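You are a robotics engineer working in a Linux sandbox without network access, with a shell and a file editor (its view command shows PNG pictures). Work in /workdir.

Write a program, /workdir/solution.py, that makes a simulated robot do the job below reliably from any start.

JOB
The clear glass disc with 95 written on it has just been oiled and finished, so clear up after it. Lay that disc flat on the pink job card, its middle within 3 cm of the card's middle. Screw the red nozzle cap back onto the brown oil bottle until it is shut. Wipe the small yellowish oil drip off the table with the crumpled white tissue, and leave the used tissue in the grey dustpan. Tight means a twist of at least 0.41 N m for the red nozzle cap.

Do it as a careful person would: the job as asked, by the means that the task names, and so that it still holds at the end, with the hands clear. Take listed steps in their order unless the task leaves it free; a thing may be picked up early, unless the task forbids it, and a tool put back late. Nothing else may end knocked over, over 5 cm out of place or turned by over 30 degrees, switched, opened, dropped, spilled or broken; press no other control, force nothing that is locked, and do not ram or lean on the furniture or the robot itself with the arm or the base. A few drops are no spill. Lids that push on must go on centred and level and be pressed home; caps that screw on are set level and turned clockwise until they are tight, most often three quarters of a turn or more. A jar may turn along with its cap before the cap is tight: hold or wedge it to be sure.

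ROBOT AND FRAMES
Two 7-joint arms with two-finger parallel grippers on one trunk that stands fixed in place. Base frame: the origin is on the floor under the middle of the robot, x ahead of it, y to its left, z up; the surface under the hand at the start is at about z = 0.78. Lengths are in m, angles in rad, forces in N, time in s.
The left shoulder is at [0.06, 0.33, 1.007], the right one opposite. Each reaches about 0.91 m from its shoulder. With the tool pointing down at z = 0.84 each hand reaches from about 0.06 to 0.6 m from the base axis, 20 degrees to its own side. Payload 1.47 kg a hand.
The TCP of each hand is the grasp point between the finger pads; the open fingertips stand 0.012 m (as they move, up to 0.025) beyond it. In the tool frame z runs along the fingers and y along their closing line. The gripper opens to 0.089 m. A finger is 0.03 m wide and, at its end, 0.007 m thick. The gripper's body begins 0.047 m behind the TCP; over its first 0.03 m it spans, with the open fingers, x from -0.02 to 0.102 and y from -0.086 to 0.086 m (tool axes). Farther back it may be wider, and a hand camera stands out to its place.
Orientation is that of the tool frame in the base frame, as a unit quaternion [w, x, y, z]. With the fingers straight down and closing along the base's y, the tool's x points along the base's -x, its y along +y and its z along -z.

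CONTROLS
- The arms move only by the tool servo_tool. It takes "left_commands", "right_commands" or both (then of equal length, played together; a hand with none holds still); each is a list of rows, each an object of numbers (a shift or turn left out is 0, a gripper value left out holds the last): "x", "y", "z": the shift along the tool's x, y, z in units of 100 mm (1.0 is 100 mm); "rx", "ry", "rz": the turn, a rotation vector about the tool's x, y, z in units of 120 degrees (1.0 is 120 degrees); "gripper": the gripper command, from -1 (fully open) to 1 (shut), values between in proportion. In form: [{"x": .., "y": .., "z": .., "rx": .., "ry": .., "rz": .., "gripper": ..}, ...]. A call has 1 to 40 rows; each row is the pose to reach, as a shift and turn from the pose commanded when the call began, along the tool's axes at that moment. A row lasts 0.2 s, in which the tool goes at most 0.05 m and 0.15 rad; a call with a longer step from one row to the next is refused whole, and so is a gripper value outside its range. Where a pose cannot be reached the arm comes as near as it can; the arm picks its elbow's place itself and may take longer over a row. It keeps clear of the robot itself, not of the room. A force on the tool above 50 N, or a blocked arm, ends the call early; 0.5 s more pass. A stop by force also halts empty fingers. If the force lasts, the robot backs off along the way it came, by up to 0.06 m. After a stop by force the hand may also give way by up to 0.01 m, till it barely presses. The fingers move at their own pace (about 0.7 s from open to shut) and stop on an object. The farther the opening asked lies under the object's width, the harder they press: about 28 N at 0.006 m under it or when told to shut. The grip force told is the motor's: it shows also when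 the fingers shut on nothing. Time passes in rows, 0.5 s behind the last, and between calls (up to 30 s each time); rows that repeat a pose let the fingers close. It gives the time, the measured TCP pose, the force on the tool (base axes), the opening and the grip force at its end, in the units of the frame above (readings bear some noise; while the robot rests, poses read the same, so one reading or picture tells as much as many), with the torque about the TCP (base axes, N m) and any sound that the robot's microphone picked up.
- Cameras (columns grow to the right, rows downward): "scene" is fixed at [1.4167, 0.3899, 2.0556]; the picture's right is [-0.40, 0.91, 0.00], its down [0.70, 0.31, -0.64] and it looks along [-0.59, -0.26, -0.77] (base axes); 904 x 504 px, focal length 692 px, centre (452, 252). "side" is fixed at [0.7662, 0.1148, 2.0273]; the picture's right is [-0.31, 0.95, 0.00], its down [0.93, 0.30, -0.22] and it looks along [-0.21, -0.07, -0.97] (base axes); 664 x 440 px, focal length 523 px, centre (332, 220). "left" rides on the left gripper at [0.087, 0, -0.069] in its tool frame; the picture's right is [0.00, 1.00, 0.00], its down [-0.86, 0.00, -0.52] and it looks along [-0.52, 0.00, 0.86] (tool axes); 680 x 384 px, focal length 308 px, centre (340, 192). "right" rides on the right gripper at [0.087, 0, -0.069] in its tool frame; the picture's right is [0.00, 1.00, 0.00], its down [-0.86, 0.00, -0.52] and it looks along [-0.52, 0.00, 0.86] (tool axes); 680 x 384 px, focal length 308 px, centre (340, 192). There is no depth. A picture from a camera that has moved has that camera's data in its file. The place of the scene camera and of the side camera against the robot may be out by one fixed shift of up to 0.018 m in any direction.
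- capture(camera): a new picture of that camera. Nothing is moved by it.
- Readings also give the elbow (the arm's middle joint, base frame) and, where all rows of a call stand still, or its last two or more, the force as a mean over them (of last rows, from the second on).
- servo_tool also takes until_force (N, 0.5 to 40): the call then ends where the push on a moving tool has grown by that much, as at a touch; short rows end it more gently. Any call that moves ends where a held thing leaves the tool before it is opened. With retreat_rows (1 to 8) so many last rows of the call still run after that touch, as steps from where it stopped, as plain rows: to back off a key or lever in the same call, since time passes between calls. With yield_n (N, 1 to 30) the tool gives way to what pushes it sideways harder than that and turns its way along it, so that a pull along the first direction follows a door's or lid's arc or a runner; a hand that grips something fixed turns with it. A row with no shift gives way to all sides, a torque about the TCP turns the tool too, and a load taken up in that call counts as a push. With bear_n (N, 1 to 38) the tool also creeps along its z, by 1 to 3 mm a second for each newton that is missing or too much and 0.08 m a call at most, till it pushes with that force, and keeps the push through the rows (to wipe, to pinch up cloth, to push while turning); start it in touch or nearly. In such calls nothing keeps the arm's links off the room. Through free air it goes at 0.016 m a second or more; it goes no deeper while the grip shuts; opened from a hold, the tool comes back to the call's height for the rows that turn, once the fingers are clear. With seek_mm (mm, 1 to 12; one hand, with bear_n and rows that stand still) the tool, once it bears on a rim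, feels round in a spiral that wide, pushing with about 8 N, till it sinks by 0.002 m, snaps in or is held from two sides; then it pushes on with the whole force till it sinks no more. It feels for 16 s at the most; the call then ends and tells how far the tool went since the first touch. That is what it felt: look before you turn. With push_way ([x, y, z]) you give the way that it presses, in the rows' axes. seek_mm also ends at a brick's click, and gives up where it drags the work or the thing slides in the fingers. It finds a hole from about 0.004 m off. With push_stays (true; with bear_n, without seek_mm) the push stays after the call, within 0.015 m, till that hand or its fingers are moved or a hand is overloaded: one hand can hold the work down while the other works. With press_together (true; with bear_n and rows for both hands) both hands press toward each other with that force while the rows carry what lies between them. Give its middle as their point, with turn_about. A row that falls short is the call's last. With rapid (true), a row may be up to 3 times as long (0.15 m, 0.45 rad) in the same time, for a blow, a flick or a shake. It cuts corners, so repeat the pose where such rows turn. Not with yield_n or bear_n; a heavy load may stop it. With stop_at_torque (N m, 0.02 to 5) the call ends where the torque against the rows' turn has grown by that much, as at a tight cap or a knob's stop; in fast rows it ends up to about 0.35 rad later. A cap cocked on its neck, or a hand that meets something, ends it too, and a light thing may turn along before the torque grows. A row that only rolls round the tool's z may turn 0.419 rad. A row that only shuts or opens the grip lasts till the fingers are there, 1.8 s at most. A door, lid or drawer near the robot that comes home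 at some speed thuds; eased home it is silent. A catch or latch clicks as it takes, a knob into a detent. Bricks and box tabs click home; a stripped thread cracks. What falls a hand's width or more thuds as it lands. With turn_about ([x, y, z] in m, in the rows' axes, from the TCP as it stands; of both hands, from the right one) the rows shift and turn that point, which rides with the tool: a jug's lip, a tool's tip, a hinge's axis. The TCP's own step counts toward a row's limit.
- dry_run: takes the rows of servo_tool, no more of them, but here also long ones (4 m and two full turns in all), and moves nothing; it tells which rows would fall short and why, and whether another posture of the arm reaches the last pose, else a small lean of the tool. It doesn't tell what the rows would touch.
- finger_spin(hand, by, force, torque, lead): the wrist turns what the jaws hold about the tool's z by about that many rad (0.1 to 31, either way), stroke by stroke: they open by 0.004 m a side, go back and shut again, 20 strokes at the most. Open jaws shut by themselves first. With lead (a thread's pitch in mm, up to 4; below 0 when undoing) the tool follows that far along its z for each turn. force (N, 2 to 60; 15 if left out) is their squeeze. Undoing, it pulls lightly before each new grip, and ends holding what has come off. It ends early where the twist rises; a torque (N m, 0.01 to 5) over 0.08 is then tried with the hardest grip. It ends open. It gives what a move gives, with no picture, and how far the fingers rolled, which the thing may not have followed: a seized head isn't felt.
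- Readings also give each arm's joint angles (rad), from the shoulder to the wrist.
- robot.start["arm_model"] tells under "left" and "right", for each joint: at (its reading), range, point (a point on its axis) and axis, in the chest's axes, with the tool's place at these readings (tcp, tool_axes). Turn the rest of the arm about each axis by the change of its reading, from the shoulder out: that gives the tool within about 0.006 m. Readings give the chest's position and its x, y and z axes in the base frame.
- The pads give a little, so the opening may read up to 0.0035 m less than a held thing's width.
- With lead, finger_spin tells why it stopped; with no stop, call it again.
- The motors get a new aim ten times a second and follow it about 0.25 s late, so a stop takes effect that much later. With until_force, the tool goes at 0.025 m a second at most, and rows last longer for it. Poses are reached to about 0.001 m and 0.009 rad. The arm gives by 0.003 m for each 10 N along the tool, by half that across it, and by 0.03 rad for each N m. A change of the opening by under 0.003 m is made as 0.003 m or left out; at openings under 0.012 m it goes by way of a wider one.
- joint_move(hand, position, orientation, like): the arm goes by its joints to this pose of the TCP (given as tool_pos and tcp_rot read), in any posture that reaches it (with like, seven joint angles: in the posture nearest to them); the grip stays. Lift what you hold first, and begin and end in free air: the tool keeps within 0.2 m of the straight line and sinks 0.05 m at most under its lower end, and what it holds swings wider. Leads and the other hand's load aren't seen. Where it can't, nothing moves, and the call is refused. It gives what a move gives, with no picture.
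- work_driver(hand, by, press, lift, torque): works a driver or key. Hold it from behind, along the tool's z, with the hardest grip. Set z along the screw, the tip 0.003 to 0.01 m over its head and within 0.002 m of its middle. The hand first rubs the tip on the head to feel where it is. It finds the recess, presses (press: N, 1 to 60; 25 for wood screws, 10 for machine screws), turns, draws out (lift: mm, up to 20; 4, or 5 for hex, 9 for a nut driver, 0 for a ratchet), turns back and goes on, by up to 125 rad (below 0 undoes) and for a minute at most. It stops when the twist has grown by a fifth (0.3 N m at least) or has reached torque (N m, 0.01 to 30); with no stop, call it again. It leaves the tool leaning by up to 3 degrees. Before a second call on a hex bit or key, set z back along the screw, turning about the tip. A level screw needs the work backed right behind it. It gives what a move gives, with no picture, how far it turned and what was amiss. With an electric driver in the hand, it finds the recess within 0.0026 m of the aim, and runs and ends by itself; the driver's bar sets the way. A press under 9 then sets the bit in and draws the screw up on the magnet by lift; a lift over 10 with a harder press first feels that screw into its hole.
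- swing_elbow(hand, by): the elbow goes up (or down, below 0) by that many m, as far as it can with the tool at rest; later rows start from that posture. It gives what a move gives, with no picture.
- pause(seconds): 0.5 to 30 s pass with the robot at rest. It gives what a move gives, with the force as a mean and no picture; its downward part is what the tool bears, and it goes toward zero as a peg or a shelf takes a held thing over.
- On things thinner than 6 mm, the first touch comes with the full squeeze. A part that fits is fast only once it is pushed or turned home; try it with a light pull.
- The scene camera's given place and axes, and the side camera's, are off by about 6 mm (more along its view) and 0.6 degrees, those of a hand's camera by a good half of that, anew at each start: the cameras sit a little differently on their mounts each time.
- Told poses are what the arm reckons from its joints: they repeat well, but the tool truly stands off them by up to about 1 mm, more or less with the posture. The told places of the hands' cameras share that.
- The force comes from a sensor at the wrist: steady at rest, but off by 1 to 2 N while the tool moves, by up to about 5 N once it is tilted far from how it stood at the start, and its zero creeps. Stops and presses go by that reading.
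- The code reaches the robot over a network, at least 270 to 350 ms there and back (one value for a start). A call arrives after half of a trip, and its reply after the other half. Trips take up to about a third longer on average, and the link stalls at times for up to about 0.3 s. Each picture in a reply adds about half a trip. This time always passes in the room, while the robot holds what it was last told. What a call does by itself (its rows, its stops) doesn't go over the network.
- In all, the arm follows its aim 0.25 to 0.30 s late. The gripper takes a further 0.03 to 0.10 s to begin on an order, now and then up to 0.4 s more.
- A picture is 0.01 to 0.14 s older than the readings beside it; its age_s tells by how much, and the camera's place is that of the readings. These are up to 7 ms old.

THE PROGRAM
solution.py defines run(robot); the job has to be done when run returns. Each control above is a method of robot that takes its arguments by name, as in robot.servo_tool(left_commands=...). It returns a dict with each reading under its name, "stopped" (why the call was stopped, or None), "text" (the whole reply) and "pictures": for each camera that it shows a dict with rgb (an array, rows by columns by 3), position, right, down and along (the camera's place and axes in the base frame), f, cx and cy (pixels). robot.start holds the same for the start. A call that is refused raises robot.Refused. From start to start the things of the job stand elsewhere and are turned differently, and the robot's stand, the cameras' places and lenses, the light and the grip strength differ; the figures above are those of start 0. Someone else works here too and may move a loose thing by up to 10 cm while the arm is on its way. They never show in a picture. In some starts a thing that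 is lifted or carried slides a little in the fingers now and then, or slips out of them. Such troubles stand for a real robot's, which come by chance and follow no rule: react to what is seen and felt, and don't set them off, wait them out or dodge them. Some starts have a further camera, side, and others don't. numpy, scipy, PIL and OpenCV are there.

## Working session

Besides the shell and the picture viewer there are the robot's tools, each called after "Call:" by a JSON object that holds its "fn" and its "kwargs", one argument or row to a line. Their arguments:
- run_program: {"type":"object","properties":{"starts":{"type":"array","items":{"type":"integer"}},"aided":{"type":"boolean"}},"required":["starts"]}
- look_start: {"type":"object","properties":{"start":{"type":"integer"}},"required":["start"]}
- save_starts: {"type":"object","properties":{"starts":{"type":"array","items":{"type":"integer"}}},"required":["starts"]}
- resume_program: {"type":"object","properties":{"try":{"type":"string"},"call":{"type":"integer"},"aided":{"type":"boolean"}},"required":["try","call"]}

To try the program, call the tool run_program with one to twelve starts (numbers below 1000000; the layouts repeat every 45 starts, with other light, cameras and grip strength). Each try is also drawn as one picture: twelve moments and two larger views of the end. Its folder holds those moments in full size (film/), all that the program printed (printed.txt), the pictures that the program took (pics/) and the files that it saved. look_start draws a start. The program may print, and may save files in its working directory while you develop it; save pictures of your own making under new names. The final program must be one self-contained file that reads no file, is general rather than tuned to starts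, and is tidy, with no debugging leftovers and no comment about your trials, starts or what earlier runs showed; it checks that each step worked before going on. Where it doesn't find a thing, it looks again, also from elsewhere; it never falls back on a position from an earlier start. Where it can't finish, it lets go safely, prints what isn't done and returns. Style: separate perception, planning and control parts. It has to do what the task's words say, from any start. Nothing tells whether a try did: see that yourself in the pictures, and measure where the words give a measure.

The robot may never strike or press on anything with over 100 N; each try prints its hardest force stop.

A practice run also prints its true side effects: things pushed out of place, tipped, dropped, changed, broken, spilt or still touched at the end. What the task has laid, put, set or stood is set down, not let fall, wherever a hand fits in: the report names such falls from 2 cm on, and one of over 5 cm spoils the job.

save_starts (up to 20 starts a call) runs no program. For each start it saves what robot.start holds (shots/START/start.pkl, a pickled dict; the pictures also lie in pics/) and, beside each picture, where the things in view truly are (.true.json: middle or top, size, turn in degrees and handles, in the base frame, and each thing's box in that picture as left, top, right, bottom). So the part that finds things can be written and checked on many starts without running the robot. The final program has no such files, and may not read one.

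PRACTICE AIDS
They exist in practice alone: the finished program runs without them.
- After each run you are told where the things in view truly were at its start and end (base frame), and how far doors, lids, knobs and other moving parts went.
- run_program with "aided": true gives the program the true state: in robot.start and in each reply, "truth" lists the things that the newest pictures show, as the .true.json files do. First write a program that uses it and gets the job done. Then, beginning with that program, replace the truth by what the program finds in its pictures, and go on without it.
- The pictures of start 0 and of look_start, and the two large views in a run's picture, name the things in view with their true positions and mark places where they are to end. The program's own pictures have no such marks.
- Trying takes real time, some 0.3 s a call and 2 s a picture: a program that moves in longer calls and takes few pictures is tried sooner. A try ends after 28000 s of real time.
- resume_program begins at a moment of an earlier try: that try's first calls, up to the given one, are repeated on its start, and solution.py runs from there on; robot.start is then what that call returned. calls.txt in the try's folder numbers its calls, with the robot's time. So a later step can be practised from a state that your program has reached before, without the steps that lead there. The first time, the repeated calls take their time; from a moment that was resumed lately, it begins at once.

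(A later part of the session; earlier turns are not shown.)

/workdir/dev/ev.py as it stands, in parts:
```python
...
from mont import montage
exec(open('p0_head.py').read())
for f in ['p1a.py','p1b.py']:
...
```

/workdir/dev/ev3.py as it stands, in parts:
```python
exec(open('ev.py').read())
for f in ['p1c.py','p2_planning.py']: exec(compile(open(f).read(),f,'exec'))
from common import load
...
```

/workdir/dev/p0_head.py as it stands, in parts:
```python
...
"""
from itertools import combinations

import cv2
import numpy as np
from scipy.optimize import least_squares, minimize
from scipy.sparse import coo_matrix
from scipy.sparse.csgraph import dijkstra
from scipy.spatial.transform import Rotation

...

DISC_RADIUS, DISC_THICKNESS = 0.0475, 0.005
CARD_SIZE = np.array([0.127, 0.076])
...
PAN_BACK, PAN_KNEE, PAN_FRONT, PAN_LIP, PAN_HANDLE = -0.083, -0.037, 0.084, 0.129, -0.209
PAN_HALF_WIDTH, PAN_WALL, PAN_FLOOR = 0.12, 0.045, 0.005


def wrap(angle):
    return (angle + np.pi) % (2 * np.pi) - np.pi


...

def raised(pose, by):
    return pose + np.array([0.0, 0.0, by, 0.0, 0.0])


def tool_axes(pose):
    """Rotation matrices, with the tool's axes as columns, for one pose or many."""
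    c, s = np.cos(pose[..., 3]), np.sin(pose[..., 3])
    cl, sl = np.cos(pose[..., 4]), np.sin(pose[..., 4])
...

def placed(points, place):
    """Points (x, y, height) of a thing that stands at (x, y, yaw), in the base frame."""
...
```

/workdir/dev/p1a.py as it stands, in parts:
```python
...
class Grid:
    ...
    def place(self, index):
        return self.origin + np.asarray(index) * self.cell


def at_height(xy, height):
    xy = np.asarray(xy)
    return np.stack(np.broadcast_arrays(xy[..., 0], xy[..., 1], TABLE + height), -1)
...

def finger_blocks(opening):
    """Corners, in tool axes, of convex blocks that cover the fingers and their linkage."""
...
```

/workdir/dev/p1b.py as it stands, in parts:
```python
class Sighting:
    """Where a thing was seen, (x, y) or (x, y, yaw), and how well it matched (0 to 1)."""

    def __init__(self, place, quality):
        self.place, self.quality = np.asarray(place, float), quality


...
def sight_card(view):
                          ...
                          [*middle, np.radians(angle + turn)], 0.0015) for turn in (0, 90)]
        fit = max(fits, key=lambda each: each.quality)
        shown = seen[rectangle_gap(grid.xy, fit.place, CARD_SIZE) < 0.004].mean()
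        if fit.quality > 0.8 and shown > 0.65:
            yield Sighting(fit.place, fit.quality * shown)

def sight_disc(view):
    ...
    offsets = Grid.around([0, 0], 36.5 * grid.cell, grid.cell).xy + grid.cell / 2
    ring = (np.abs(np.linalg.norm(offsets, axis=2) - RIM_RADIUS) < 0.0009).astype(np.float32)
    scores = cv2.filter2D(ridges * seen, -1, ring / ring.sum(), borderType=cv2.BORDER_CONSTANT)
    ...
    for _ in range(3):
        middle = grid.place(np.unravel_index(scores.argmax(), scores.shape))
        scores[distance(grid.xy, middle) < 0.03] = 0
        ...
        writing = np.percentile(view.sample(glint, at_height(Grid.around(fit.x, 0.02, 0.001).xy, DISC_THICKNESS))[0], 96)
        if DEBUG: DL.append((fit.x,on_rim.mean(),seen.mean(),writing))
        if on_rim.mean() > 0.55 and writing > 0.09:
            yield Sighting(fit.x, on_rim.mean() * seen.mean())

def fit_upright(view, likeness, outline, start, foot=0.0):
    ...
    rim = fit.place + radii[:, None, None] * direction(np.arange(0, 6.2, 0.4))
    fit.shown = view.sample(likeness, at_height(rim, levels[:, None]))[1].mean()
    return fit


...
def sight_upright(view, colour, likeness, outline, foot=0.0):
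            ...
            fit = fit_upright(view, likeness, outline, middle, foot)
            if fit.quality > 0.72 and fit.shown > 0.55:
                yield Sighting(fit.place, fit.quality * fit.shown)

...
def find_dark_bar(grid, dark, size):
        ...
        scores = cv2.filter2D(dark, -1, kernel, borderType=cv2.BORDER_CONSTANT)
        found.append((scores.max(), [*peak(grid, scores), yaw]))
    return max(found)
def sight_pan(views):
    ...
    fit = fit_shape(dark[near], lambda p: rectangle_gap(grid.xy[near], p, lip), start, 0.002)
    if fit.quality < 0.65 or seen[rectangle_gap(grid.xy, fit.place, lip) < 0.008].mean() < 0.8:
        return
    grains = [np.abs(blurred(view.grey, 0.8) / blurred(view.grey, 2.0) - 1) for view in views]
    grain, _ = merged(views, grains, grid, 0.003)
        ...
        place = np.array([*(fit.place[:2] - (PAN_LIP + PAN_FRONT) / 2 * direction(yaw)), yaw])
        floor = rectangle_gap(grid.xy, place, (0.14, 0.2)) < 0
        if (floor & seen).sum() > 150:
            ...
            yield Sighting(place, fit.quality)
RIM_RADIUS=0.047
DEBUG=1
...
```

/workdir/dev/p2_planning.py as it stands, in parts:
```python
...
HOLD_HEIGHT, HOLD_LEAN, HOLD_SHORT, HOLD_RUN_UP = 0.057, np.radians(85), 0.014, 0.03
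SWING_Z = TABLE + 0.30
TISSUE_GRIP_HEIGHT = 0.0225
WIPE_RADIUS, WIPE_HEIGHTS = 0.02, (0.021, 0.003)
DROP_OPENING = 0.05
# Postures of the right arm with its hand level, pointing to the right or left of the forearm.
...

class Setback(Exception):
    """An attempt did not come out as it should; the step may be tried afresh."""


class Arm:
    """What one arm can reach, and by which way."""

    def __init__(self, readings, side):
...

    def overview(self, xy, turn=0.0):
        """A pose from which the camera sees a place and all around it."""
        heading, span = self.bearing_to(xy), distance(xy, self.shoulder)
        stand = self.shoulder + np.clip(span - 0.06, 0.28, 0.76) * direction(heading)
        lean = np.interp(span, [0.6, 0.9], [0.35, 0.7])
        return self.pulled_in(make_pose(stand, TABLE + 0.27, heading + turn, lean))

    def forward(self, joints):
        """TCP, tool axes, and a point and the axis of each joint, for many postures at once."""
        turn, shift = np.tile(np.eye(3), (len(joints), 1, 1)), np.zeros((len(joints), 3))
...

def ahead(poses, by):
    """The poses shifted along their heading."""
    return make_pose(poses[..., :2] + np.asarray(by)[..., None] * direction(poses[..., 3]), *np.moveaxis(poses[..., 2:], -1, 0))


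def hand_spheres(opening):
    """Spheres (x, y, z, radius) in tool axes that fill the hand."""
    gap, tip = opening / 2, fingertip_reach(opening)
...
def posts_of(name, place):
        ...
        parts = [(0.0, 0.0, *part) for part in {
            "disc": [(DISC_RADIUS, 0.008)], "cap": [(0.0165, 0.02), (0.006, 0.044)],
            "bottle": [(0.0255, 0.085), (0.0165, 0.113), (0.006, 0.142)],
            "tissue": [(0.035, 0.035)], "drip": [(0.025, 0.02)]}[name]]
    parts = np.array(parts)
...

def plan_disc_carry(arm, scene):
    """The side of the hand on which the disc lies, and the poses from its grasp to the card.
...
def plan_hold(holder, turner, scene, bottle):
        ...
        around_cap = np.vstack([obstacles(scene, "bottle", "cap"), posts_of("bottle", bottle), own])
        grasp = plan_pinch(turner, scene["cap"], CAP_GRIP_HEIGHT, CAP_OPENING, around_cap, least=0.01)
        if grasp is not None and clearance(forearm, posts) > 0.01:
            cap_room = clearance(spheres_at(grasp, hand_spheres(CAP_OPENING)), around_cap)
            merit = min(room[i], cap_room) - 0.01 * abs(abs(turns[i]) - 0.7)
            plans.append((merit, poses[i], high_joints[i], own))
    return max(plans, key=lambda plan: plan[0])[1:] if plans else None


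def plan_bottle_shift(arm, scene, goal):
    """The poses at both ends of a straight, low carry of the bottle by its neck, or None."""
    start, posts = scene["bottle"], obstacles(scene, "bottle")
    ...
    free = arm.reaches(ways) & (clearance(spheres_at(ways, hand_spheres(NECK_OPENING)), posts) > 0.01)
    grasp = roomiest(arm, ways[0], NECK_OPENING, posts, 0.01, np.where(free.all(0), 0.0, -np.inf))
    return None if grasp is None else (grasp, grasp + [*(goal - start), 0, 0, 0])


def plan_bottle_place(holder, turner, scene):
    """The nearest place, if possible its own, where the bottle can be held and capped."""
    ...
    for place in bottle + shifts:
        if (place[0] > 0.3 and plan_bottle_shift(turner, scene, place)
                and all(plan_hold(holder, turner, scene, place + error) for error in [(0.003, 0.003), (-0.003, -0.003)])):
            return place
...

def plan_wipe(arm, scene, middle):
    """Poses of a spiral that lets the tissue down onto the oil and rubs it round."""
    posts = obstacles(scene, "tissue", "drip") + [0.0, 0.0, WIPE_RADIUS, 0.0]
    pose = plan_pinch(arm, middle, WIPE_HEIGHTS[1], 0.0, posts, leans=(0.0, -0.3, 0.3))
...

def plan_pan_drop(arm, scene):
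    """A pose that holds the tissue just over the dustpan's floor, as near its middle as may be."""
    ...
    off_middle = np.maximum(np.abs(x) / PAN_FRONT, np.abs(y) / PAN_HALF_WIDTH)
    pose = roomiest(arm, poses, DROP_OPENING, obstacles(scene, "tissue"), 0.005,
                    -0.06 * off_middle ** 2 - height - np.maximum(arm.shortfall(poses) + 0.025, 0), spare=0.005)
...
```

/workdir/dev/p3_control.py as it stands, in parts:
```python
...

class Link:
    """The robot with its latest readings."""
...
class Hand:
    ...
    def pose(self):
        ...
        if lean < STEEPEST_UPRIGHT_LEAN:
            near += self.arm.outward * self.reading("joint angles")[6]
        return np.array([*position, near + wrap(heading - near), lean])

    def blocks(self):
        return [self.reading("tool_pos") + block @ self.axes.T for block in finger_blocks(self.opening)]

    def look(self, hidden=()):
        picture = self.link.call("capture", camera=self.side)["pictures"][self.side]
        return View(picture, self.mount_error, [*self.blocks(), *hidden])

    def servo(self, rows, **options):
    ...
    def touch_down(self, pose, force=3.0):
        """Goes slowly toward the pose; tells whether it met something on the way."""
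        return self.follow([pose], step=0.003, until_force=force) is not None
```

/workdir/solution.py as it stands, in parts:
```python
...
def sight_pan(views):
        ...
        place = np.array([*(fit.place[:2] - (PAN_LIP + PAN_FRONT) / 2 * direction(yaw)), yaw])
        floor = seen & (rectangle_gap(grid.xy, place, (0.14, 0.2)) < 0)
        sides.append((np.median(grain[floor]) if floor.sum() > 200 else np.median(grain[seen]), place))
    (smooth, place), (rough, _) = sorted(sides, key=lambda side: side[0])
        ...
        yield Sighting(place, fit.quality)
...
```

View /workdir/dev/m.png

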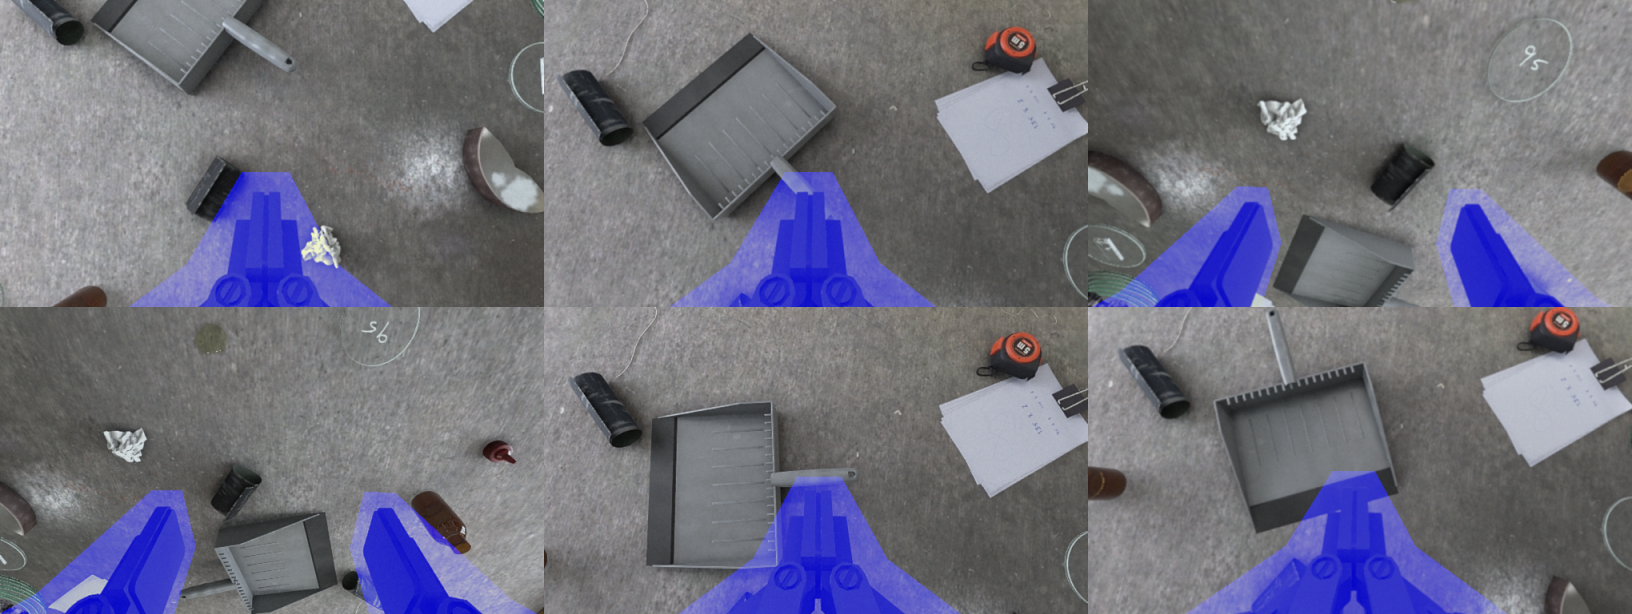

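```bash
cd /workdir/dev; cat > build.sh <<'EOF'
# sh build.sh        -> with the lines marked "# DEV";  sh build.sh final -> without them
cd /workdir/dev && cat p0_head.py p1a.py p1b.py p1c.py p2_planning.py p3_control.py p4_job.py > /tmp/all.py
if [ "$1" = final ]; then grep -v '# DEV$' /tmp/all.py > ../solution.py; else cat /tmp/all.py p5_dev.py > ../solution.py; fi
python3 -c "import ast;ast.parse(open('/workdir/solution.py').read())"
EOF
python3 - <<'EOF'
s=open('p0_head.py').read()
s=s.replace('''from itertools import combinations

import cv2
import numpy as np
from scipy.optimize import least_squares, minimize
from scipy.sparse import coo_matrix
from scipy.sparse.csgraph import dijkstra
''','''from contextlib import suppress
from itertools import combinations

import cv2
import numpy as np
from scipy.optimize import least_squares
''')
s=s.replace('''

def wrap(angle):''','''

class Setback(Exception):
    """An attempt did not come out as it should; the step may be tried afresh."""


def wrap(angle):''')
s=s.replace('''def placed(points, place):''','''def ahead(poses, by):
    """The poses shifted along their heading."""
    xy = poses[..., :2] + np.asarray(by)[..., None] * direction(poses[..., 3])
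    return make_pose(xy, poses[..., 2], poses[..., 3], poses[..., 4])


def placed(points, place):''')
s=s.replace('''def raised(pose, by):
    return pose + np.array([0.0, 0.0, by, 0.0, 0.0])
''','''def raised(pose, by):
    return pose + np.array([0.0, 0.0, by, 0.0, 0.0])


def shifted(pose, by):
    return pose + np.array([by[0], by[1], 0.0, 0.0, 0.0])
''')
s=s.replace('''DISC_RADIUS, DISC_THICKNESS = 0.0475, 0.005''','''DISC_RADIUS, DISC_THICKNESS = 0.047, 0.005''')
s=s.rstrip('\n')+'\n'
open('p0_head.py','w').write(s)

s=open('p1a.py').read()
s='\n\n'+s.lstrip('\n')
s=s.replace('''        return self.origin + np.asarray(index) * self.cell
''','''        return self.origin + np.asarray(index) * self.cell

    def peak(self, scores):
        return self.place(np.unravel_index(scores.argmax(), scores.shape))
''')
open('p1a.py','w').write(s)

s=open('p1b.py').read()
import re
s=s[:s.index('RIM_RADIUS=0.047')]
s=''.join(l for l in s.splitlines(True) if 'if DEBUG' not in l)
s=s.replace('RIM_RADIUS','DISC_RADIUS').replace('peak(grid, scores)','grid.peak(scores)').replace('grid.place(np.unravel_index(scores.argmax(), scores.shape))','grid.peak(scores)')
s=s.replace('''    """Where a thing was seen, (x, y) or (x, y, yaw), and how well it matched (0 to 1)."""

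    def __init__(self, place, quality):
        self.place, self.quality = np.asarray(place, float), quality
''','''    """Where a thing was seen, (x, y) or (x, y, yaw), how well it matched and how much showed."""

    def __init__(self, place, match, shown=1.0):
        self.place, self.match, self.shown = np.asarray(place, float), match, shown
''')
s=s.replace('''        fit = max(fits, key=lambda each: each.quality)
        shown = seen[rectangle_gap(grid.xy, fit.place, CARD_SIZE) < 0.004].mean()
        if fit.quality > 0.8 and shown > 0.65:
            yield Sighting(fit.place, fit.quality * shown)''','''        fit = max(fits, key=lambda each: each.match)
        shown = seen[rectangle_gap(grid.xy, fit.place, CARD_SIZE) < 0.004].mean()
        if fit.match > 0.8 and shown > 0.65:
            yield Sighting(fit.place, fit.match, shown)''')
s=s.replace("yield Sighting(fit.x, on_rim.mean() * seen.mean())","yield Sighting(fit.x, on_rim.mean(), seen.mean())")
s=s.replace('''    fit.shown = view.sample(likeness, at_height(rim, levels[:, None]))[1].mean()
    return fit
''','''    _, seen = view.sample(likeness, at_height(rim, levels[:, None]))
    return Sighting(fit.place, fit.match, seen.mean())
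''')
s=s.replace('''            if fit.quality > 0.72 and fit.shown > 0.55:
                yield Sighting(fit.place, fit.quality * fit.shown)''','''            if fit.match > 0.72 and fit.shown > 0.55:
                yield fit''')
s=s.replace('''    if fit.quality < 0.65 or seen[rectangle_gap(grid.xy, fit.place, lip) < 0.008].mean() < 0.8:
        return
''','')
a=s.index("        floor = rectangle_gap(grid.xy, place, (0.14, 0.2)) < 0")
s=s[:a]+'''        floor = seen & (rectangle_gap(grid.xy, place, (0.14, 0.2)) < 0)
        sides.append((np.median(grain[floor if floor.sum() > 150 else seen]), place))
    (smooth, place), (rough, _) = sorted(sides, key=lambda side: side[0])
    shown = seen[rectangle_gap(grid.xy, place, (2 * PAN_LIP, 2 * PAN_HALF_WIDTH)) < 0].mean()
    if fit.match > 0.65 and smooth < 0.7 * rough and shown > 0.92:
        yield Sighting(place, fit.match, shown)


def oil_left(view, site):
    """The area (m^2) that is still oily around a place, and its middle; None if it is hidden."""
    grid = Grid.around(site, 0.12, 0.002)
    oil, plain = oil_map(view, grid)
    if plain[distance(grid.xy, site) < 0.028].mean() < 0.85:
        return None
    spots = grid.xy[(oil > 0.045) & (distance(grid.xy, site) < 0.05)]
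    return len(spots) * grid.cell ** 2, spots.mean(0) if len(spots) else site
'''
open('p1b.py','w').write(s)

s=open('p2_planning.py').read()
s=s.replace('''class Setback(Exception):
    """An attempt did not come out as it should; the step may be tried afresh."""


''','')
a=s.index('def ahead('); b=s.index('def hand_spheres')
s=s[:a]+s[b:]
a=s.index('    def overview('); b=s.index('    def forward(')
s=s[:a]+'''    def overview(self, xy, turn=0.0):
        """A pose from which the camera sees a place and all around it, clear of the fingers."""
        toward, span = self.bearing_to(xy), distance(xy, self.shoulder)
        lean = np.interp(span, [0.5, 0.72], [0.35, 0.75])
        back = min(np.interp(lean, [0.35, 0.75], [0.08, 0.22]), span - 0.28)
        stand = xy[:2] - back * direction(toward + (turn if back > 0.07 else 0.0))
        return self.pulled_in(make_pose(stand, TABLE + 0.27, toward + turn, lean))

'''+s[b:]
s=s.replace('''"tissue": [(0.035, 0.035)], "drip"''','''"tissue": [(0.035, 0.035)], "used tissue": [(0.035, 0.035)], "drip"''')
s=s.replace('''        grasp = plan_pinch(turner, scene["cap"], CAP_GRIP_HEIGHT, CAP_OPENING, around_cap, least=0.01)
        if grasp is not None and clearance(forearm, posts) > 0.01:
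            cap_room = clearance(spheres_at(grasp, hand_spheres(CAP_OPENING)), around_cap)
            merit = min(room[i], cap_room) - 0.01 * abs(abs(turns[i]) - 0.7)
            plans.append((merit, poses[i], high_joints[i], own))
''','''        if "cap" in scene.places:
            grasp = plan_pinch(turner, scene["cap"], CAP_GRIP_HEIGHT, CAP_OPENING, around_cap)
            room[i] = 0.0 if grasp is None else min(
                room[i], clearance(spheres_at(grasp, hand_spheres(CAP_OPENING)), around_cap))
        if room[i] > 0.009 and clearance(forearm, posts) > 0.01:
            plans.append((room[i] - 0.01 * abs(abs(turns[i]) - 0.7), poses[i], high_joints[i], own))
''')
s=s.replace('''def plan_disc_carry(''','''def plan_carry_height(arm, start, goal, posts, opening, load):
    """The lowest height at which the route between two poses is free for a hand and its load."""
    spheres = np.vstack([hand_spheres(opening), load])
    for z in np.arange(goal[2], HIGH_CARRY_Z, 0.02):
        way = densified(arm.route(start, goal, z)[1:-2], 0.015, 0.15)
        if clearance(spheres_at(way, spheres), posts).min() > 0.015:
            return z
    return HIGH_CARRY_Z


def plan_disc_carry(''')
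s=s.replace('''SWING_Z = TABLE + 0.30
''','''SWING_Z, HIGH_CARRY_Z = TABLE + 0.30, TABLE + 0.24
# Spheres (x, y, z, radius) in tool axes around what the fingers carry.
CAP_LOAD, TISSUE_LOAD = (0.0, 0.0, 0.02, 0.0165), (0.0, 0.0, 0.02, 0.035)
''')
s=s.replace('''TISSUE_GRIP_HEIGHT = 0.0225
WIPE_RADIUS, WIPE_HEIGHTS = 0.02, (0.021, 0.003)
''','''TISSUE_GRIP_HEIGHTS = {"tissue": 0.0225, "used tissue": 0.01}
WIPE_RADIUS, WIPE_HEIGHTS = 0.02, (0.021, 0.003)
''')
s=s.replace('''def plan_pan_drop(''','''def plan_glance(arm, scene, site):
    """A low pose from which the camera sees a place past the tissue in the fingers."""
    poses = ahead(make_pose(site, TABLE + 0.16, arm.headings(site), 0.35), -0.095)
    pose = roomiest(arm, poses, 0.0, obstacles(scene) + [0.0, 0.0, 0.02, 0.03], 0.0)
    return arm.overview(site) if pose is None else pose


def plan_pan_drop(''')
s=s.replace('obstacles(scene, "tissue", "drip")','obstacles(scene, "drip")').replace('DROP_OPENING, obstacles(scene, "tissue")','DROP_OPENING, obstacles(scene)')
s=s.replace("grasp + [*(goal - start), 0, 0, 0]","shifted(grasp, goal - start)")
open('p2_planning.py','w').write(s)
EOF
cat > p1c.py <<'EOF'


def find_clutter(views):
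    """Spots where every view shows something darker, brighter or more coloured than the table."""
    grid = Grid(WORK_AREA + [[0.14, 0.0], [0.0, 0.0]], 0.012)
    odd = [(view.grey < 0.5) | (view.grey > 1.7) | (np.ptp(view.rgb, axis=2) > 0.45 * view.rgb.max(2))
           for view in views]
    share, seen = merged(views, [blurred(each.astype(np.float32), 2.0) for each in odd], grid, 0.01)
    return grid.xy[seen & (share > 0.6)]


class Scene:
    """Which things of the job lie on the table, where they were last seen, and what else is there."""

    SIGHTERS = {"disc": sight_disc, "card": sight_card, "cap": sight_cap, "bottle": sight_bottle,
                "tissue": sight_tissue, "used tissue": sight_used_tissue, "drip": sight_drip}
    # The middle of a shapeless thing seems to lie elsewhere from another side.
    VAGUENESS = {"tissue": 0.025, "used tissue": 0.025, "drip": 0.025, "pan": 0.025}

    def __init__(self):
        self.lying = {"disc", "card", "cap", "bottle", "tissue", "drip"}
        self.places = {}
        self.clutter = np.empty((0, 2))

    def __getitem__(self, name):
        if name not in self.places:
            raise Setback(f"the {name} has not been found")
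        return self.places[name]

    def remove(self, name):
        self.lying.discard(name)
        self.places.pop(name, None)

    def add(self, name, place):
        self.lying.add(name)
        self.places[name] = np.array(place[:2])

    def update(self, views, *wanted):
        """Looks for what is wanted and all that lies about; gives what showed and what has moved."""
        seen, moved = set(), set()
        for name in self.lying.union(wanted):
            sightings = list(sight_pan(views)) if name == "pan" else [
                each for view in views for each in self.SIGHTERS[name](view)]
            if sightings:
                place = max(sightings, key=lambda each: each.match * each.shown).place
                last = self.places.get(name)
                if last is None or distance(place, last) > self.VAGUENESS.get(name, 0.012):
                    moved.add(name)
                    if last is not None: log('moved', name, last[:2], place[:2])  # DEV
                seen.add(name)
                self.places[name] = place
        return seen, moved

    def note_clutter(self, views):
        spots = find_clutter(views)
        for name, radius in {"cap": 0.035, "bottle": 0.05, "tissue": 0.045, "disc": 0.055}.items():
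            if name in self.places:
                spots = spots[distance(spots, self[name]) > radius]
        for name, size in {"card": CARD_SIZE, "pan": (2 * PAN_LIP, 2 * PAN_HALF_WIDTH)}.items():
            if name in self.places:
                spots = spots[rectangle_gap(spots, self[name], size) > 0.015]
        self.clutter = spots
EOF
python3 - <<'EOF'
s=open('/workdir/dev/p3_control.py').read()
s='\n\n'+s.strip('\n')+'\n'
s=s.replace('''class Link:''','''# The openings at which the fingers stop on each thing.
GRIP_WIDTHS = {"disc": (0.084, 0.092), "cap": (0.028, 0.037), "bottle": (0.043, 0.055),
               "bottle's neck": (0.018, 0.04), "tissue": (0.0012, 0.02)}


class Link:''')
s=s.replace('''    def blocks(self):
        return [self.reading("tool_pos") + block @ self.axes.T for block in finger_blocks(self.opening)]

    def look(self, hidden=()):
        picture = self.link.call("capture", camera=self.side)["pictures"][self.side]
        return View(picture, self.mount_error, [*self.blocks(), *hidden])
''','''    def holds(self, name):
        narrowest, widest = GRIP_WIDTHS[name]
        return narrowest < self.opening < widest

    def check_hold(self, name):
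        if not self.holds(name):
            raise Setback(f"the {name} is not in the {self.side} hand")

    def look(self):
        picture = self.link.call("capture", camera=self.side)["pictures"][self.side]
        blocks = finger_blocks(self.opening) + ([TISSUE_BLOCK] if self.holds("tissue") else [])
        hidden = [self.reading("tool_pos") + block @ self.axes.T for block in blocks]
        return View(picture, self.mount_error, hidden)
''')
s+='''
    def spin(self, by, torque):
        """Screws what the fingers hold along its thread; gives how far they rolled."""
        reply = self.link.call("finger_spin", hand=self.side, by=by, force=20.0, torque=torque,
                               lead=float(np.copysign(3.0, by)))
        log('spin', reply["stopped"][:60] if reply["stopped"] else None, reply["fingers rolled"])  # DEV
        return abs(reply["fingers rolled"])

    def meets_twist(self, torque):
        """Turns a little clockwise with the fingers shut; tells whether that much torque resists."""
        self.set_opening(0.0)
        stopped = self.follow([self.pose - [0, 0, 0, 0.2, 0]], turn=0.015, stop_at_torque=torque)
        return "torque" in (stopped or "")
'''
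open('/workdir/dev/p3_control.py','w').write(s)
s=open('/workdir/dev/p1a.py').read()
s=s.replace('''def finger_blocks(''','''# Corners, in tool axes, of a block that covers a tissue held in the fingers.
TISSUE_BLOCK = np.array([(x, y, z) for x in (-0.03, 0.027) for y in (-0.036, 0.036) for z in (0, 0.045)])


def finger_blocks(''')
open('/workdir/dev/p1a.py','w').write(s)
EOF
cat > p4_job.py <<'EOF'


# ======================================================================================
# The job
# ======================================================================================

ATTEMPTS = 6
LOOKOUT_Z = TABLE + 0.30
# Lookouts of the left hand as (x, y, heading, lean), angles in degrees; the right's mirror them.
LOOKOUTS = [(0.34, 0.20, -150, 20), (0.42, 0.28, -75, 20), (0.56, 0.22, 0, 35)]
FURTHER_LOOKOUTS = [(0.76, 0.22, -10, 40), (0.30, 0.42, 60, 20), (0.30, 0.10, -90, 20),
                    (0.50, 0.00, -60, 25), (0.60, 0.45, 10, 25), (0.74, 0.05, -30, 40)]
PARKING = (0.30, 0.52, 10, 0)

DISC_TOLERANCE = 0.02
# The cap's lower edge over the table: on the neck it is below the first, and at about the second.
SEATED_BELOW, SEATED_HEIGHT = 0.103, 0.099
SCREWING_TORQUE, PROOF_TORQUE = 0.55, 0.47
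LEAST_TURN = np.pi              # a cap that jams sooner is cocked
OIL_TRACE = 0.3e-4              # m^2


class Bench:
    """Both hands and what they know of the table.  Finds things and brings a hand to them."""

    def __init__(self, robot):
        link = Link(robot)
        self.left, self.right = Hand(link, "left"), Hand(link, "right")
        self.scene = Scene()
        self.upright_posture = self.right.reading("joint angles")

    @staticmethod
    def station(hand, spot):
        x, y, heading, lean = spot
        side = hand.arm.outward
        return make_pose((x, side * y), LOOKOUT_Z, side * np.radians(heading), np.radians(lean))

    def park(self, hand):
        pose = self.station(hand, PARKING)
        if hand.miss(pose) > 0.02:
            hand.travel(pose, within=0.02)

    def withdraw(self):
        """Takes both hands out of the way; a bottle that is held is left standing."""
        left, right = self.left, self.right
        if left.opening < CAP_OPENING:
            left.set_opening(CAP_OPENING)
        self.park(left)
        if right.pose[4] > STEEPEST_UPRIGHT_LEAN:
            right.set_opening(FULL_OPEN)
            back = ahead(right.pose, -HOLD_RUN_UP)
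            right.go(back, make_pose(back[:2], SWING_Z, *back[3:]), step=0.025, within=0.03)
            right.swing(self.station(right, PARKING), self.upright_posture)
        self.park(right)

    def survey(self):
        """Looks the table over with both hands, and learns from that how their cameras sit."""
        views = []
        for hand, spots in ((self.right, LOOKOUTS + FURTHER_LOOKOUTS[:1]), (self.left, LOOKOUTS)):
            own = [hand.look()]
            hand.set_opening(0.0)
            log('empty', hand.opening)  # DEV
            for spot in spots:
                hand.travel(self.station(hand, spot), within=0.02)
                own.append(hand.look())
            hand.mount_error = find_mount_error(own)
            for view in own:
                view.camera = view.told.remounted(hand.mount_error)
            views += own
            self.park(self.right)
        self.upright_posture = self.right.reading("joint angles")
        self.scene.update(views, "pan")
        self.scene.note_clutter(views)
        if len(self.scene.places) < 7: log('survey misses', {*self.scene.lying, 'pan'} - set(self.scene.places))  # DEV

    def search(self, hand, name):
        """Looks around the thing's last place, then from all lookouts, until it shows."""
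        last = self.scene.places.pop(name, None)
        log('search', name)  # DEV
        near = [] if last is None else [hand.arm.overview(last, turn) for turn in (0.0, -0.8, 0.8)]
        for pose in near + [self.station(hand, spot) for spot in FURTHER_LOOKOUTS + LOOKOUTS]:
            hand.travel(pose, z=TABLE + 0.27, within=0.03)
            if name in self.scene.update([hand.look()], name)[0]:
                log('found', name, self.scene[name])  # DEV
                return
        raise Setback(f"the {name} is nowhere to be seen")

    def need(self, hand, name):
        if name not in self.scene.places:
            self.search(hand, name)

    def observe(self, hand, name):
        """Takes a look; tells whether the thing showed in it and all lay as had been thought."""
        seen, moved = self.scene.update([hand.look()], name)
        if name not in seen:
            self.search(hand, name)
        return name in seen and not moved

    def look_over(self, hand, name):
        """Finds a thing afresh, from above."""
        self.need(hand, name)
        hand.travel(hand.arm.overview(self.scene[name]), within=0.02)
        self.observe(hand, name)

    def close_in(self, hand, name, plan, opening, z=TRAVEL_Z):
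        """Brings the open hand to just above its planned grasp, looking from afar and from near."""
        self.need(hand, name)
        hand.set_opening(opening)
        for _ in range(5):
            pose, planned_for = plan(), self.scene[name]
            if pose is None:
                raise Setback(f"there is no room to take the {name}")
            hand.travel(hand.arm.pulled_in(raised(pose, max(z - pose[2], 0.1))), z=z)
            if not self.observe(hand, name):
                continue
            hand.go(hand.arm.pulled_in(raised(shifted(pose, self.scene[name] - planned_for), 0.055)))
            if self.observe(hand, name):
                return shifted(pose, self.scene[name] - planned_for)
        raise Setback(f"the {name} does not stay in one place")


class DiscWork:
    """The left hand lays the glass disc on the job card."""

    def __init__(self, bench):
        self.bench, self.scene, self.hand = bench, bench.scene, bench.left
        self.side, self.way = None, None

    def lay(self):
        if not self.is_on_card():
            self.carry(self.take())
            if not self.is_on_card():
                raise Setback("the disc does not lie on the card's middle")

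    def is_on_card(self):
        """Where the disc is thought to lie on the card, a look at both has to confirm it."""
        bench, hand, scene = self.bench, self.hand, self.scene
        bench.need(hand, "card")
        bench.need(hand, "disc")
        if distance(scene["disc"], scene["card"]) > 2 * DISC_TOLERANCE:
            return False
        hand.travel(hand.arm.overview(scene["card"]), within=0.02)
        seen, _ = scene.update([hand.look()])
        for name in {"card", "disc"} - seen:
            bench.search(hand, name)
        log('disc off card %.4f' % distance(scene["disc"], scene["card"]))  # DEV
        return distance(scene["disc"], scene["card"]) < DISC_TOLERANCE

    def plan(self):
        self.side, self.way = plan_disc_carry(self.hand.arm, self.scene)
        return ahead(raised(self.way[0], -DISC_LIFT), -self.side * 0.009)

    def take(self):
        """The open fingers come down beside the disc and slide onto it; gives their height."""
        hand = self.hand
        pose = self.bench.close_in(hand, "disc", self.plan, FULL_OPEN)
        hand.go(raised(pose, 0.012), within=0.0015)
        if not hand.touch_down(raised(pose, -0.008)) or hand.pose[2] > pose[2] + 0.005:
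            raise Setback("the fingers did not come down beside the disc")
        pose[2] = hand.pose[2] + 0.0003
        hand.follow([ahead(pose, self.side * 0.014)], step=0.004)
        hand.set_opening(0.07)
        return pose[2]

    def carry(self, z):
        hand, way = self.hand, raised(self.way, z + DISC_LIFT - self.way[0, 2])
        try:
            hand.check_hold("disc")
            hand.go(raised(hand.pose, DISC_LIFT), step=0.006)
            hand.check_hold("disc")
            hand.go(*way[1:], step=0.02, turn=0.08)
            hand.check_hold("disc")
        finally:
            if hand.holds("disc"):
                hand.touch_down(raised(hand.pose, z - 0.006 - hand.pose[2]))
            hand.set_opening(FULL_OPEN)
            self.scene.add("disc", ahead(hand.pose, self.side * DISC_OFFSET))
            hand.follow([ahead(raised(hand.pose, 0.001), -self.side * 0.012)], step=0.004)


class CapWork:
    """The right hand holds the bottle from the side while the left screws the cap on."""

    def __init__(self, bench):
        self.bench, self.scene = bench, bench.scene
        self.hand, self.holder = bench.left, bench.right
        self.bottle_home = None         # where the bottle stood, if it had to be shifted
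        self.holder_posts = None
        self.held_axis = None           # the bottle's place as the holder sees it
        self.grasp = None               # the pose in which the fingers are round the seated cap

    def screw_on(self):
        bench, scene = self.bench, self.scene
        if "cap" in scene.lying:
            bench.look_over(self.hand, "cap")
        bench.look_over(self.hand, "bottle")
        place = plan_bottle_place(self.holder.arm, self.hand.arm, scene)
        if distance(place, scene["bottle"]) > 0:
            if self.bottle_home is None:
                self.bottle_home = scene["bottle"]
            self.shift_bottle(place)
        self.hold_bottle()
        scene.lying.remove("bottle")
        try:
            if "cap" in scene.lying:
                self.set_cap_on()
            else:
                self.return_to_cap()
            self.tighten()
        finally:
            scene.lying.add("bottle")
        bench.withdraw()

    def put_bottle_back(self):
        if self.bottle_home is not None:
            self.shift_bottle(self.bottle_home)
            self.bench.park(self.hand)

    def shift_bottle(self, goal):
        """Carries the bottle by its neck, just over the table, without turning it."""
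        hand, scene = self.hand, self.scene
        pose = self.bench.close_in(
            hand, "bottle", lambda: plan_bottle_shift(hand.arm, scene, goal), NECK_OPENING)
        hand.go(pose, step=0.015, within=0.0015)
        hand.set_opening(0.0)
        try:
            hand.check_hold("bottle's neck")
            hand.go(raised(pose, 0.005), step=0.003)
            hand.go(raised(shifted(pose, goal - scene["bottle"]), 0.005), step=0.012)
            hand.check_hold("bottle's neck")
        finally:
            if hand.holds("bottle's neck"):
                hand.touch_down(raised(hand.pose, -0.012))
            scene.add("bottle", scene["bottle"] + hand.pose[:2] - pose[:2])
            hand.set_opening(NECK_OPENING)
            hand.go(hand.arm.pulled_in(raised(hand.pose, 0.07)))
        self.bench.look_over(hand, "bottle")
        if distance(scene["bottle"], goal) > 0.012:
            raise Setback("the bottle does not stand where it was put")

    def capping_heading(self, hold):
        """With this heading the left fingers leave the holder's view of the cap free."""
        toward = self.hand.arm.bearing_to(self.scene["bottle"])
        return toward + np.clip(wrap(hold[3] - toward), -WRIST_RANGE, WRIST_RANGE)

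    def hold_bottle(self):
        """Each hand finds the bottle with its own camera, and the right one takes hold of it."""
        hand, holder, scene = self.hand, self.holder, self.scene
        bottle = scene["bottle"]
        plan = plan_hold(holder.arm, hand.arm, scene, bottle)
        if plan is None:
            raise Setback("there is no room to hold the bottle")
        pose, posture, self.holder_posts = plan
        hand.set_opening(CAP_OPENING)
        hand.travel(hand.arm.pulled_in(make_pose(bottle, TRAVEL_Z, self.capping_heading(pose))))
        if not self.bench.observe(hand, "bottle"):
            raise Setback("things have been moved")
        pose, bottle = shifted(pose, scene["bottle"] - bottle), scene["bottle"]
        self.bench.park(hand)
        holder.set_opening(FULL_OPEN)
        holder.swing(raised(ahead(pose, -HOLD_RUN_UP), SWING_Z - pose[2]), posture)
        across, aim = direction(pose[3] + np.pi / 2), pose
        for height, guard in ((0.09, {}), (0.0, {"until_force": 10.0})):
            holder.go(raised(ahead(aim, -HOLD_RUN_UP), height), step=0.025, **guard)
            seen = [each.place for each in sight_bottle(holder.look())
                    if distance(each.place, bottle) < 0.014]
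            if not seen:
                raise Setback("the bottle is not where it stood")
            self.held_axis = seen[0]
            aim = shifted(pose, across * (across @ (self.held_axis - bottle)))
        log('holder sees', (self.held_axis - bottle) * 1000)  # DEV
        holder.go(aim, step=0.012, within=0.001)
        holder.set_opening(0.0)
        holder.check_hold("bottle")

    def cap_height(self):
        """How high the holder sees the cap's lower edge over the table; infinite if it sees none."""
        height = skirt_height(self.holder.look(), self.held_axis, self.holder.pose[3] + np.pi)
        log('cap height', height)  # DEV
        return np.inf if height is None else height

    def take_cap(self):
        """Gives how far ahead of the TCP the cap's axis is held."""
        hand, scene = self.hand, self.scene

        def plan():
            posts = np.vstack([obstacles(scene, "cap"), self.holder_posts])
            return plan_pinch(hand.arm, scene["cap"], CAP_GRIP_HEIGHT, CAP_OPENING, posts)

        pose = self.bench.close_in(hand, "cap", plan, CAP_OPENING, HIGH_CARRY_Z)
        hand.go(raised(pose, 0.006), step=0.02, within=0.001)
        if not hand.touch_down(raised(pose, -0.01)) or hand.pose[2] > pose[2] + 0.002:
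            raise Setback("the fingers did not come down beside the cap")
        hand.go(raised(hand.pose, CAP_GRIP_HEIGHT))
        hand.set_opening(0.0)
        hand.check_hold("cap")
        view, pose = hand.look(), hand.pose
        fit = fit_upright(view, cap_likeness(view), CAP_OUTLINE, pose[:2])
        offset = (fit.place - pose[:2]) @ direction(pose[3])
        if fit.match < 0.6 or abs(offset) > 0.005:
            raise Setback("the cap is not in the middle of the fingers")
        return offset

    def set_cap_on(self):
        hand, scene = self.hand, self.scene
        offset, pickup = self.take_cap(), hand.pose
        on_table = make_pose(scene["bottle"], pickup[2], self.capping_heading(self.holder.pose))
        above = raised(ahead(on_table, -offset), BOTTLE_HEIGHT + 0.016)
        posts = np.vstack([obstacles(scene, "cap", "bottle"), self.holder_posts])
        z = plan_carry_height(hand.arm, pickup, above, posts, 0.033, CAP_LOAD)
        try:
            hand.travel(above, z=z, step=0.025, within=0.0008)
            hand.check_hold("cap")
            hand.touch_down(raised(above, -0.032), 4.0)
            self.seat_cap()
        except Setback:
            if hand.holds("cap"):
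                hand.travel(raised(pickup, 0.02), z=z, step=0.025)
                hand.touch_down(raised(pickup, -0.005))
            else:
                scene.add("cap", hand.pose)
            raise
        scene.remove("cap")
        log('seated off', (hand.pose[:2] - above[:2]) * 1000)  # DEV
        self.grasp = ahead(raised(hand.pose, pickup[2] + SEATED_HEIGHT - hand.pose[2]), offset)
        hand.set_opening(0.042)
        hand.go(self.grasp, within=0.0008)

    def seat_cap(self):
        """Feels round on the bottle's rim until the cap has dropped over the neck."""
        for _ in range(3):
            self.hand.check_hold("cap")
            if self.cap_height() < SEATED_BELOW:
                return
            self.hand.servo([{}] * 3, bear_n=8.0, seek_mm=6.0)
        if not self.cap_height() < SEATED_BELOW:
            raise Setback("the cap did not drop onto the neck")

    def return_to_cap(self):
        """Brings the fingers round a cap that an earlier attempt has left on the neck."""
        if not self.cap_height() < SEATED_BELOW:
            self.scene.add("cap", self.scene["bottle"])
            raise Setback("the cap is no longer on the bottle")
        pose = make_pose(self.scene["bottle"], self.grasp[2], self.capping_heading(self.holder.pose))
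        self.hand.travel(raised(pose, 0.06), z=HIGH_CARRY_Z)
        self.hand.go(pose, step=0.01, until_force=8.0)

    def tighten(self):
        hand, turned = self.hand, 0.0
        for _ in range(4):
            turned += hand.spin(12.0, SCREWING_TORQUE)
            tight = hand.meets_twist(PROOF_TORQUE)
            log('tight', tight, hand.reading("gripper_force"))  # DEV
            if tight and turned > LEAST_TURN:
                break
            if tight:
                hand.spin(-turned - 0.5, 2 * SCREWING_TORQUE)
                hand.set_opening(0.0)
                self.seat_cap()
                turned = 0.0
        else:
            raise Setback("the cap does not get tight")
        hand.set_opening(CAP_OPENING)
        hand.go(hand.arm.pulled_in(raised(hand.pose, 0.05)))
        if not self.cap_height() < SEATED_BELOW:
            raise Setback("the cap is not down on the bottle")


class OilWork:
    """The right hand wipes the drip up with the tissue and leaves that in the dustpan."""

    def __init__(self, bench):
        self.bench, self.scene, self.hand = bench, bench.scene, bench.right
        self.tissue = "tissue"          # the name it goes by: once gripped it looks different
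        self.pickup = None

    def have_tissue(self):
        """Takes the tissue by its top, unless the fingers hold it."""
        hand, scene, name = self.hand, self.scene, self.tissue
        if hand.holds("tissue"):
            return
        scene.lying.add(name)
        pose = self.bench.close_in(hand, name, lambda: plan_tissue_pinch(hand.arm, scene, name), FULL_OPEN)
        hand.go(pose, step=0.02, until_force=10.0)
        hand.set_opening(0.0)
        log('tissue grip', hand.opening)  # DEV
        scene.remove(name)
        self.tissue, self.pickup = "used tissue", pose
        self.carry(hand.arm.pulled_in(raised(pose, 0.04)))

    def carry(self, *waypoints, **options):
        """Goes through the poses with the tissue; if it is lost on the way, notes where."""
        try:
            self.hand.go(*waypoints, **{"step": 0.025, **options})
            self.hand.check_hold("tissue")
        except Setback:
            if not self.hand.holds("tissue"):
                self.scene.add(self.tissue, self.hand.pose)
            raise

    def carry_low(self, pose, **options):
        arm, start = self.hand.arm, self.hand.pose
        z = plan_carry_height(arm, start, pose, obstacles(self.scene, "drip"), 0.0, TISSUE_LOAD)
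        self.carry(*arm.route(start, pose, z), **options)

    def wipe(self):
        hand, scene = self.hand, self.scene
        if "drip" in scene.lying:
            self.bench.look_over(hand, "drip")
            scene.lying.remove("drip")
        self.have_tissue()
        site = oily = scene["drip"]
        for _ in range(3):
            way = plan_wipe(hand.arm, scene, oily)
            self.carry_low(raised(way[0], 0.04))
            self.carry(way[0], step=0.015)
            self.carry(*way, raised(way[-1], 0.04), step=0.01)
            self.carry_low(plan_glance(hand.arm, scene, site), within=0.01)
            left = oil_left(hand.look(), site)
            log('oil left', left)  # DEV
            if left is None:
                raise Setback("the wiped place cannot be seen")
            area, oily = left
            if area < OIL_TRACE:
                scene.remove("drip")
                return
        raise Setback("there is still oil on the table")

    def bin_tissue(self):
        hand, scene = self.hand, self.scene
        self.have_tissue()
        self.bench.need(hand, "pan")
        self.carry_low(hand.arm.overview(scene["pan"]), within=0.02)
        self.bench.observe(hand, "pan")
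        pose = plan_pan_drop(hand.arm, scene)
        self.carry_low(hand.arm.pulled_in(raised(pose, 0.07)), within=0.01)
        self.carry(pose, step=0.015, within=0.008, until_force=6.0)
        self.release()
        self.bench.look_over(hand, "pan")
        self.bench.observe(hand, self.tissue)
        log('in pan', rectangle_gap(scene[self.tissue], scene["pan"], PAN_BED))  # DEV
        if rectangle_gap(scene[self.tissue], scene["pan"], PAN_BED) > 0:
            raise Setback("the tissue does not lie in the dustpan")
        scene.remove(self.tissue)
        self.bench.park(hand)

    def release(self):
        self.hand.set_opening(DROP_OPENING)
        self.scene.add(self.tissue, self.hand.pose)

    def put_tissue_down(self):
        """Lays a tissue that is still held back where it was taken."""
        if self.hand.holds("tissue"):
            self.carry_low(raised(self.pickup, 0.04), within=0.01)
            self.hand.touch_down(self.pickup)
            self.release()


def persist(bench, step):
    """Tries a step until its own checks pass; tells whether they did."""
    for _ in range(ATTEMPTS):
        try:
            step()
            return True
        except Setback as setback:
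            print(f"Setback: {setback}.")
            with suppress(Setback):
                bench.withdraw()
    return False


def run(robot):
    bench = Bench(robot)
    disc, cap, oil = DiscWork(bench), CapWork(bench), OilWork(bench)
    steps = [("look the table over", bench.survey),
             ("lay the disc on the job card", disc.lay),
             ("screw the cap onto the bottle", cap.screw_on),
             ("put the bottle back in its place", cap.put_bottle_back),
             ("wipe the drip up", oil.wipe),
             ("leave the tissue in the dustpan", oil.bin_tissue),
             ("see that the disc is still on the card", disc.lay)]
    steps = dev_steps(steps, locals())  # DEV
    while steps and persist(bench, steps[0][1]):
        steps.pop(0)
    for tidy in (oil.put_tissue_down, bench.withdraw):
        with suppress(Setback):
            tidy()
    print("Not done: " + "; ".join(what for what, _ in steps) + "." if steps else "All done.")
EOF
cat > p5_dev.py <<'EOF'


def log(*a):
    print(*a)


def dev_steps(steps, env):
    np.set_printoptions(precision=4, suppress=True, linewidth=200)
    return [steps[i] for i in ONLY]


ONLY = [0, 1, 2, 3]
EOF
python3 - <<'EOF'
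s=open('/workdir/dev/p2_planning.py').read()
a=s.index('def plan_bottle_shift'); b=s.index('def plan_bottle_place')
t=s[a:b]
t=t.replace('"""The poses at both ends of a straight, low carry of the bottle by its neck, or None."""','"""The grasp for a straight, low carry of the bottle by its neck, or None."""')
t=t[:t.index('    grasp = roomiest')]+'''    return roomiest(arm, ways[0], NECK_OPENING, posts, 0.01, np.where(free.all(0), 0.0, -np.inf))


'''
s=s[:a]+t+s[b:]
s=s.replace('''        if (place[0] > 0.3 and plan_bottle_shift(turner, scene, place)
''','''        if (place[0] > 0.3 and plan_bottle_shift(turner, scene, place) is not None
''')
s=s.replace('''def plan_wipe(''','''def plan_tissue_pinch(arm, scene, name):
    """The pose from which the open fingers shut on the tissue's top, or None."""
    heading, lean = np.reshape(np.meshgrid(arm.headings(scene[name]), [0.0, 0.3, 0.55, 0.8]), (2, -1))
    poses = tips_at(scene[name], TISSUE_GRIP_HEIGHTS[name], 0.0, heading, lean)
    return roomiest(arm, poses, FULL_OPEN, obstacles(scene, name, "drip"), 0.004)


def plan_wipe(''')
open('/workdir/dev/p2_planning.py','w').write(s)
s=open('/workdir/dev/p0_head.py').read()
s=s.replace('''PAN_HALF_WIDTH, PAN_WALL, PAN_FLOOR = 0.12, 0.045, 0.005
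''','''PAN_HALF_WIDTH, PAN_WALL, PAN_FLOOR = 0.12, 0.045, 0.005
PAN_BED = (0.13, 0.19)          # the middle of a thing that lies well in the pan is within this
''')
open('/workdir/dev/p0_head.py','w').write(s)
EOF
sh build.sh; cat ev3.py
```

```text
exec(open('ev.py').read())
for f in ['p1c.py','p2_planning.py']: exec(compile(open(f).read(),f,'exec'))
from common import load
np.set_printoptions(precision=2,suppress=True,linewidth=200)
def truth_scene(T):
    sc=Scene(); P=sc.places
    for k,n in dict(disc='seamed glass disc',cap='red nozzle cap',bottle='oil bottle',tissue='crumpled tissue').items(): P[k]=np.array(T[n]['centre'][:2])
    P['card']=np.array([*T['job card']['centre'][:2],np.radians(T['job card']['yaw'])])
    P['pan']=np.array([*T['dustpan']['top'][:2],np.radians(T['dustpan']['yaw'])])
    P['drip']=P['tissue']+[-.155,.15]
    c=np.array(T['curled sandpaper']['centre'][:2]); g=Grid.around(c,0.06,0.012).xy.reshape(-1,2); sc.clutter=g[distance(g,c)<0.048]
    return sc
if __name__=='__main__':
  for s in range(45):
    d,T=load(s); sc=truth_scene(T); L,R=Arm(d,'left'),Arm(d,'right'); t=time.time(); out=f'{s:2d}'
    try:
        side,way=plan_disc_carry(L,sc)
        out+=' disc side %+d h %4.0f>%4.0f det %.2f%s'%(side,np.degrees(way[0,3]),np.degrees(way[-1,3]),distance(way[1:],way[:-1]).sum()-distance(way[0],way[-1]),' HIGH' if way[:,2].max()>.9 else '')
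        sc.places['disc']=sc['card'][:2]
        b=plan_bottle_place(R,L,sc); out+=' | shift %.3f'%distance(b,sc['bottle'])
        pose,q,own=plan_hold(R,L,sc,b); out+=' turn %3.0f'%np.degrees(pose[3]-R.bearing_to(b))
        del sc.places['cap']
        p=plan_pinch(R,sc['tissue'],TISSUE_GRIP_HEIGHT,FULL_OPEN,obstacles(sc,'tissue')); out+=' | tissue h %4.0f'%np.degrees(p[3])
        w=plan_wipe(R,sc,sc['drip']); out+=' wipe h %4.0f l %3.0f'%tuple(np.degrees(w[0,3:]))
        p=plan_pan_drop(R,sc); out+=' | pan r %.2f lean %2.0f off %.3f'%(distance(p,R.shoulder),np.degrees(p[4]),distance(ahead(p,0.025*np.sin(p[4])),sc['pan']))
    except Setback as e: out+=' !! '+str(e)
    print(out,'%.1fs'%(time.time()-t))
```

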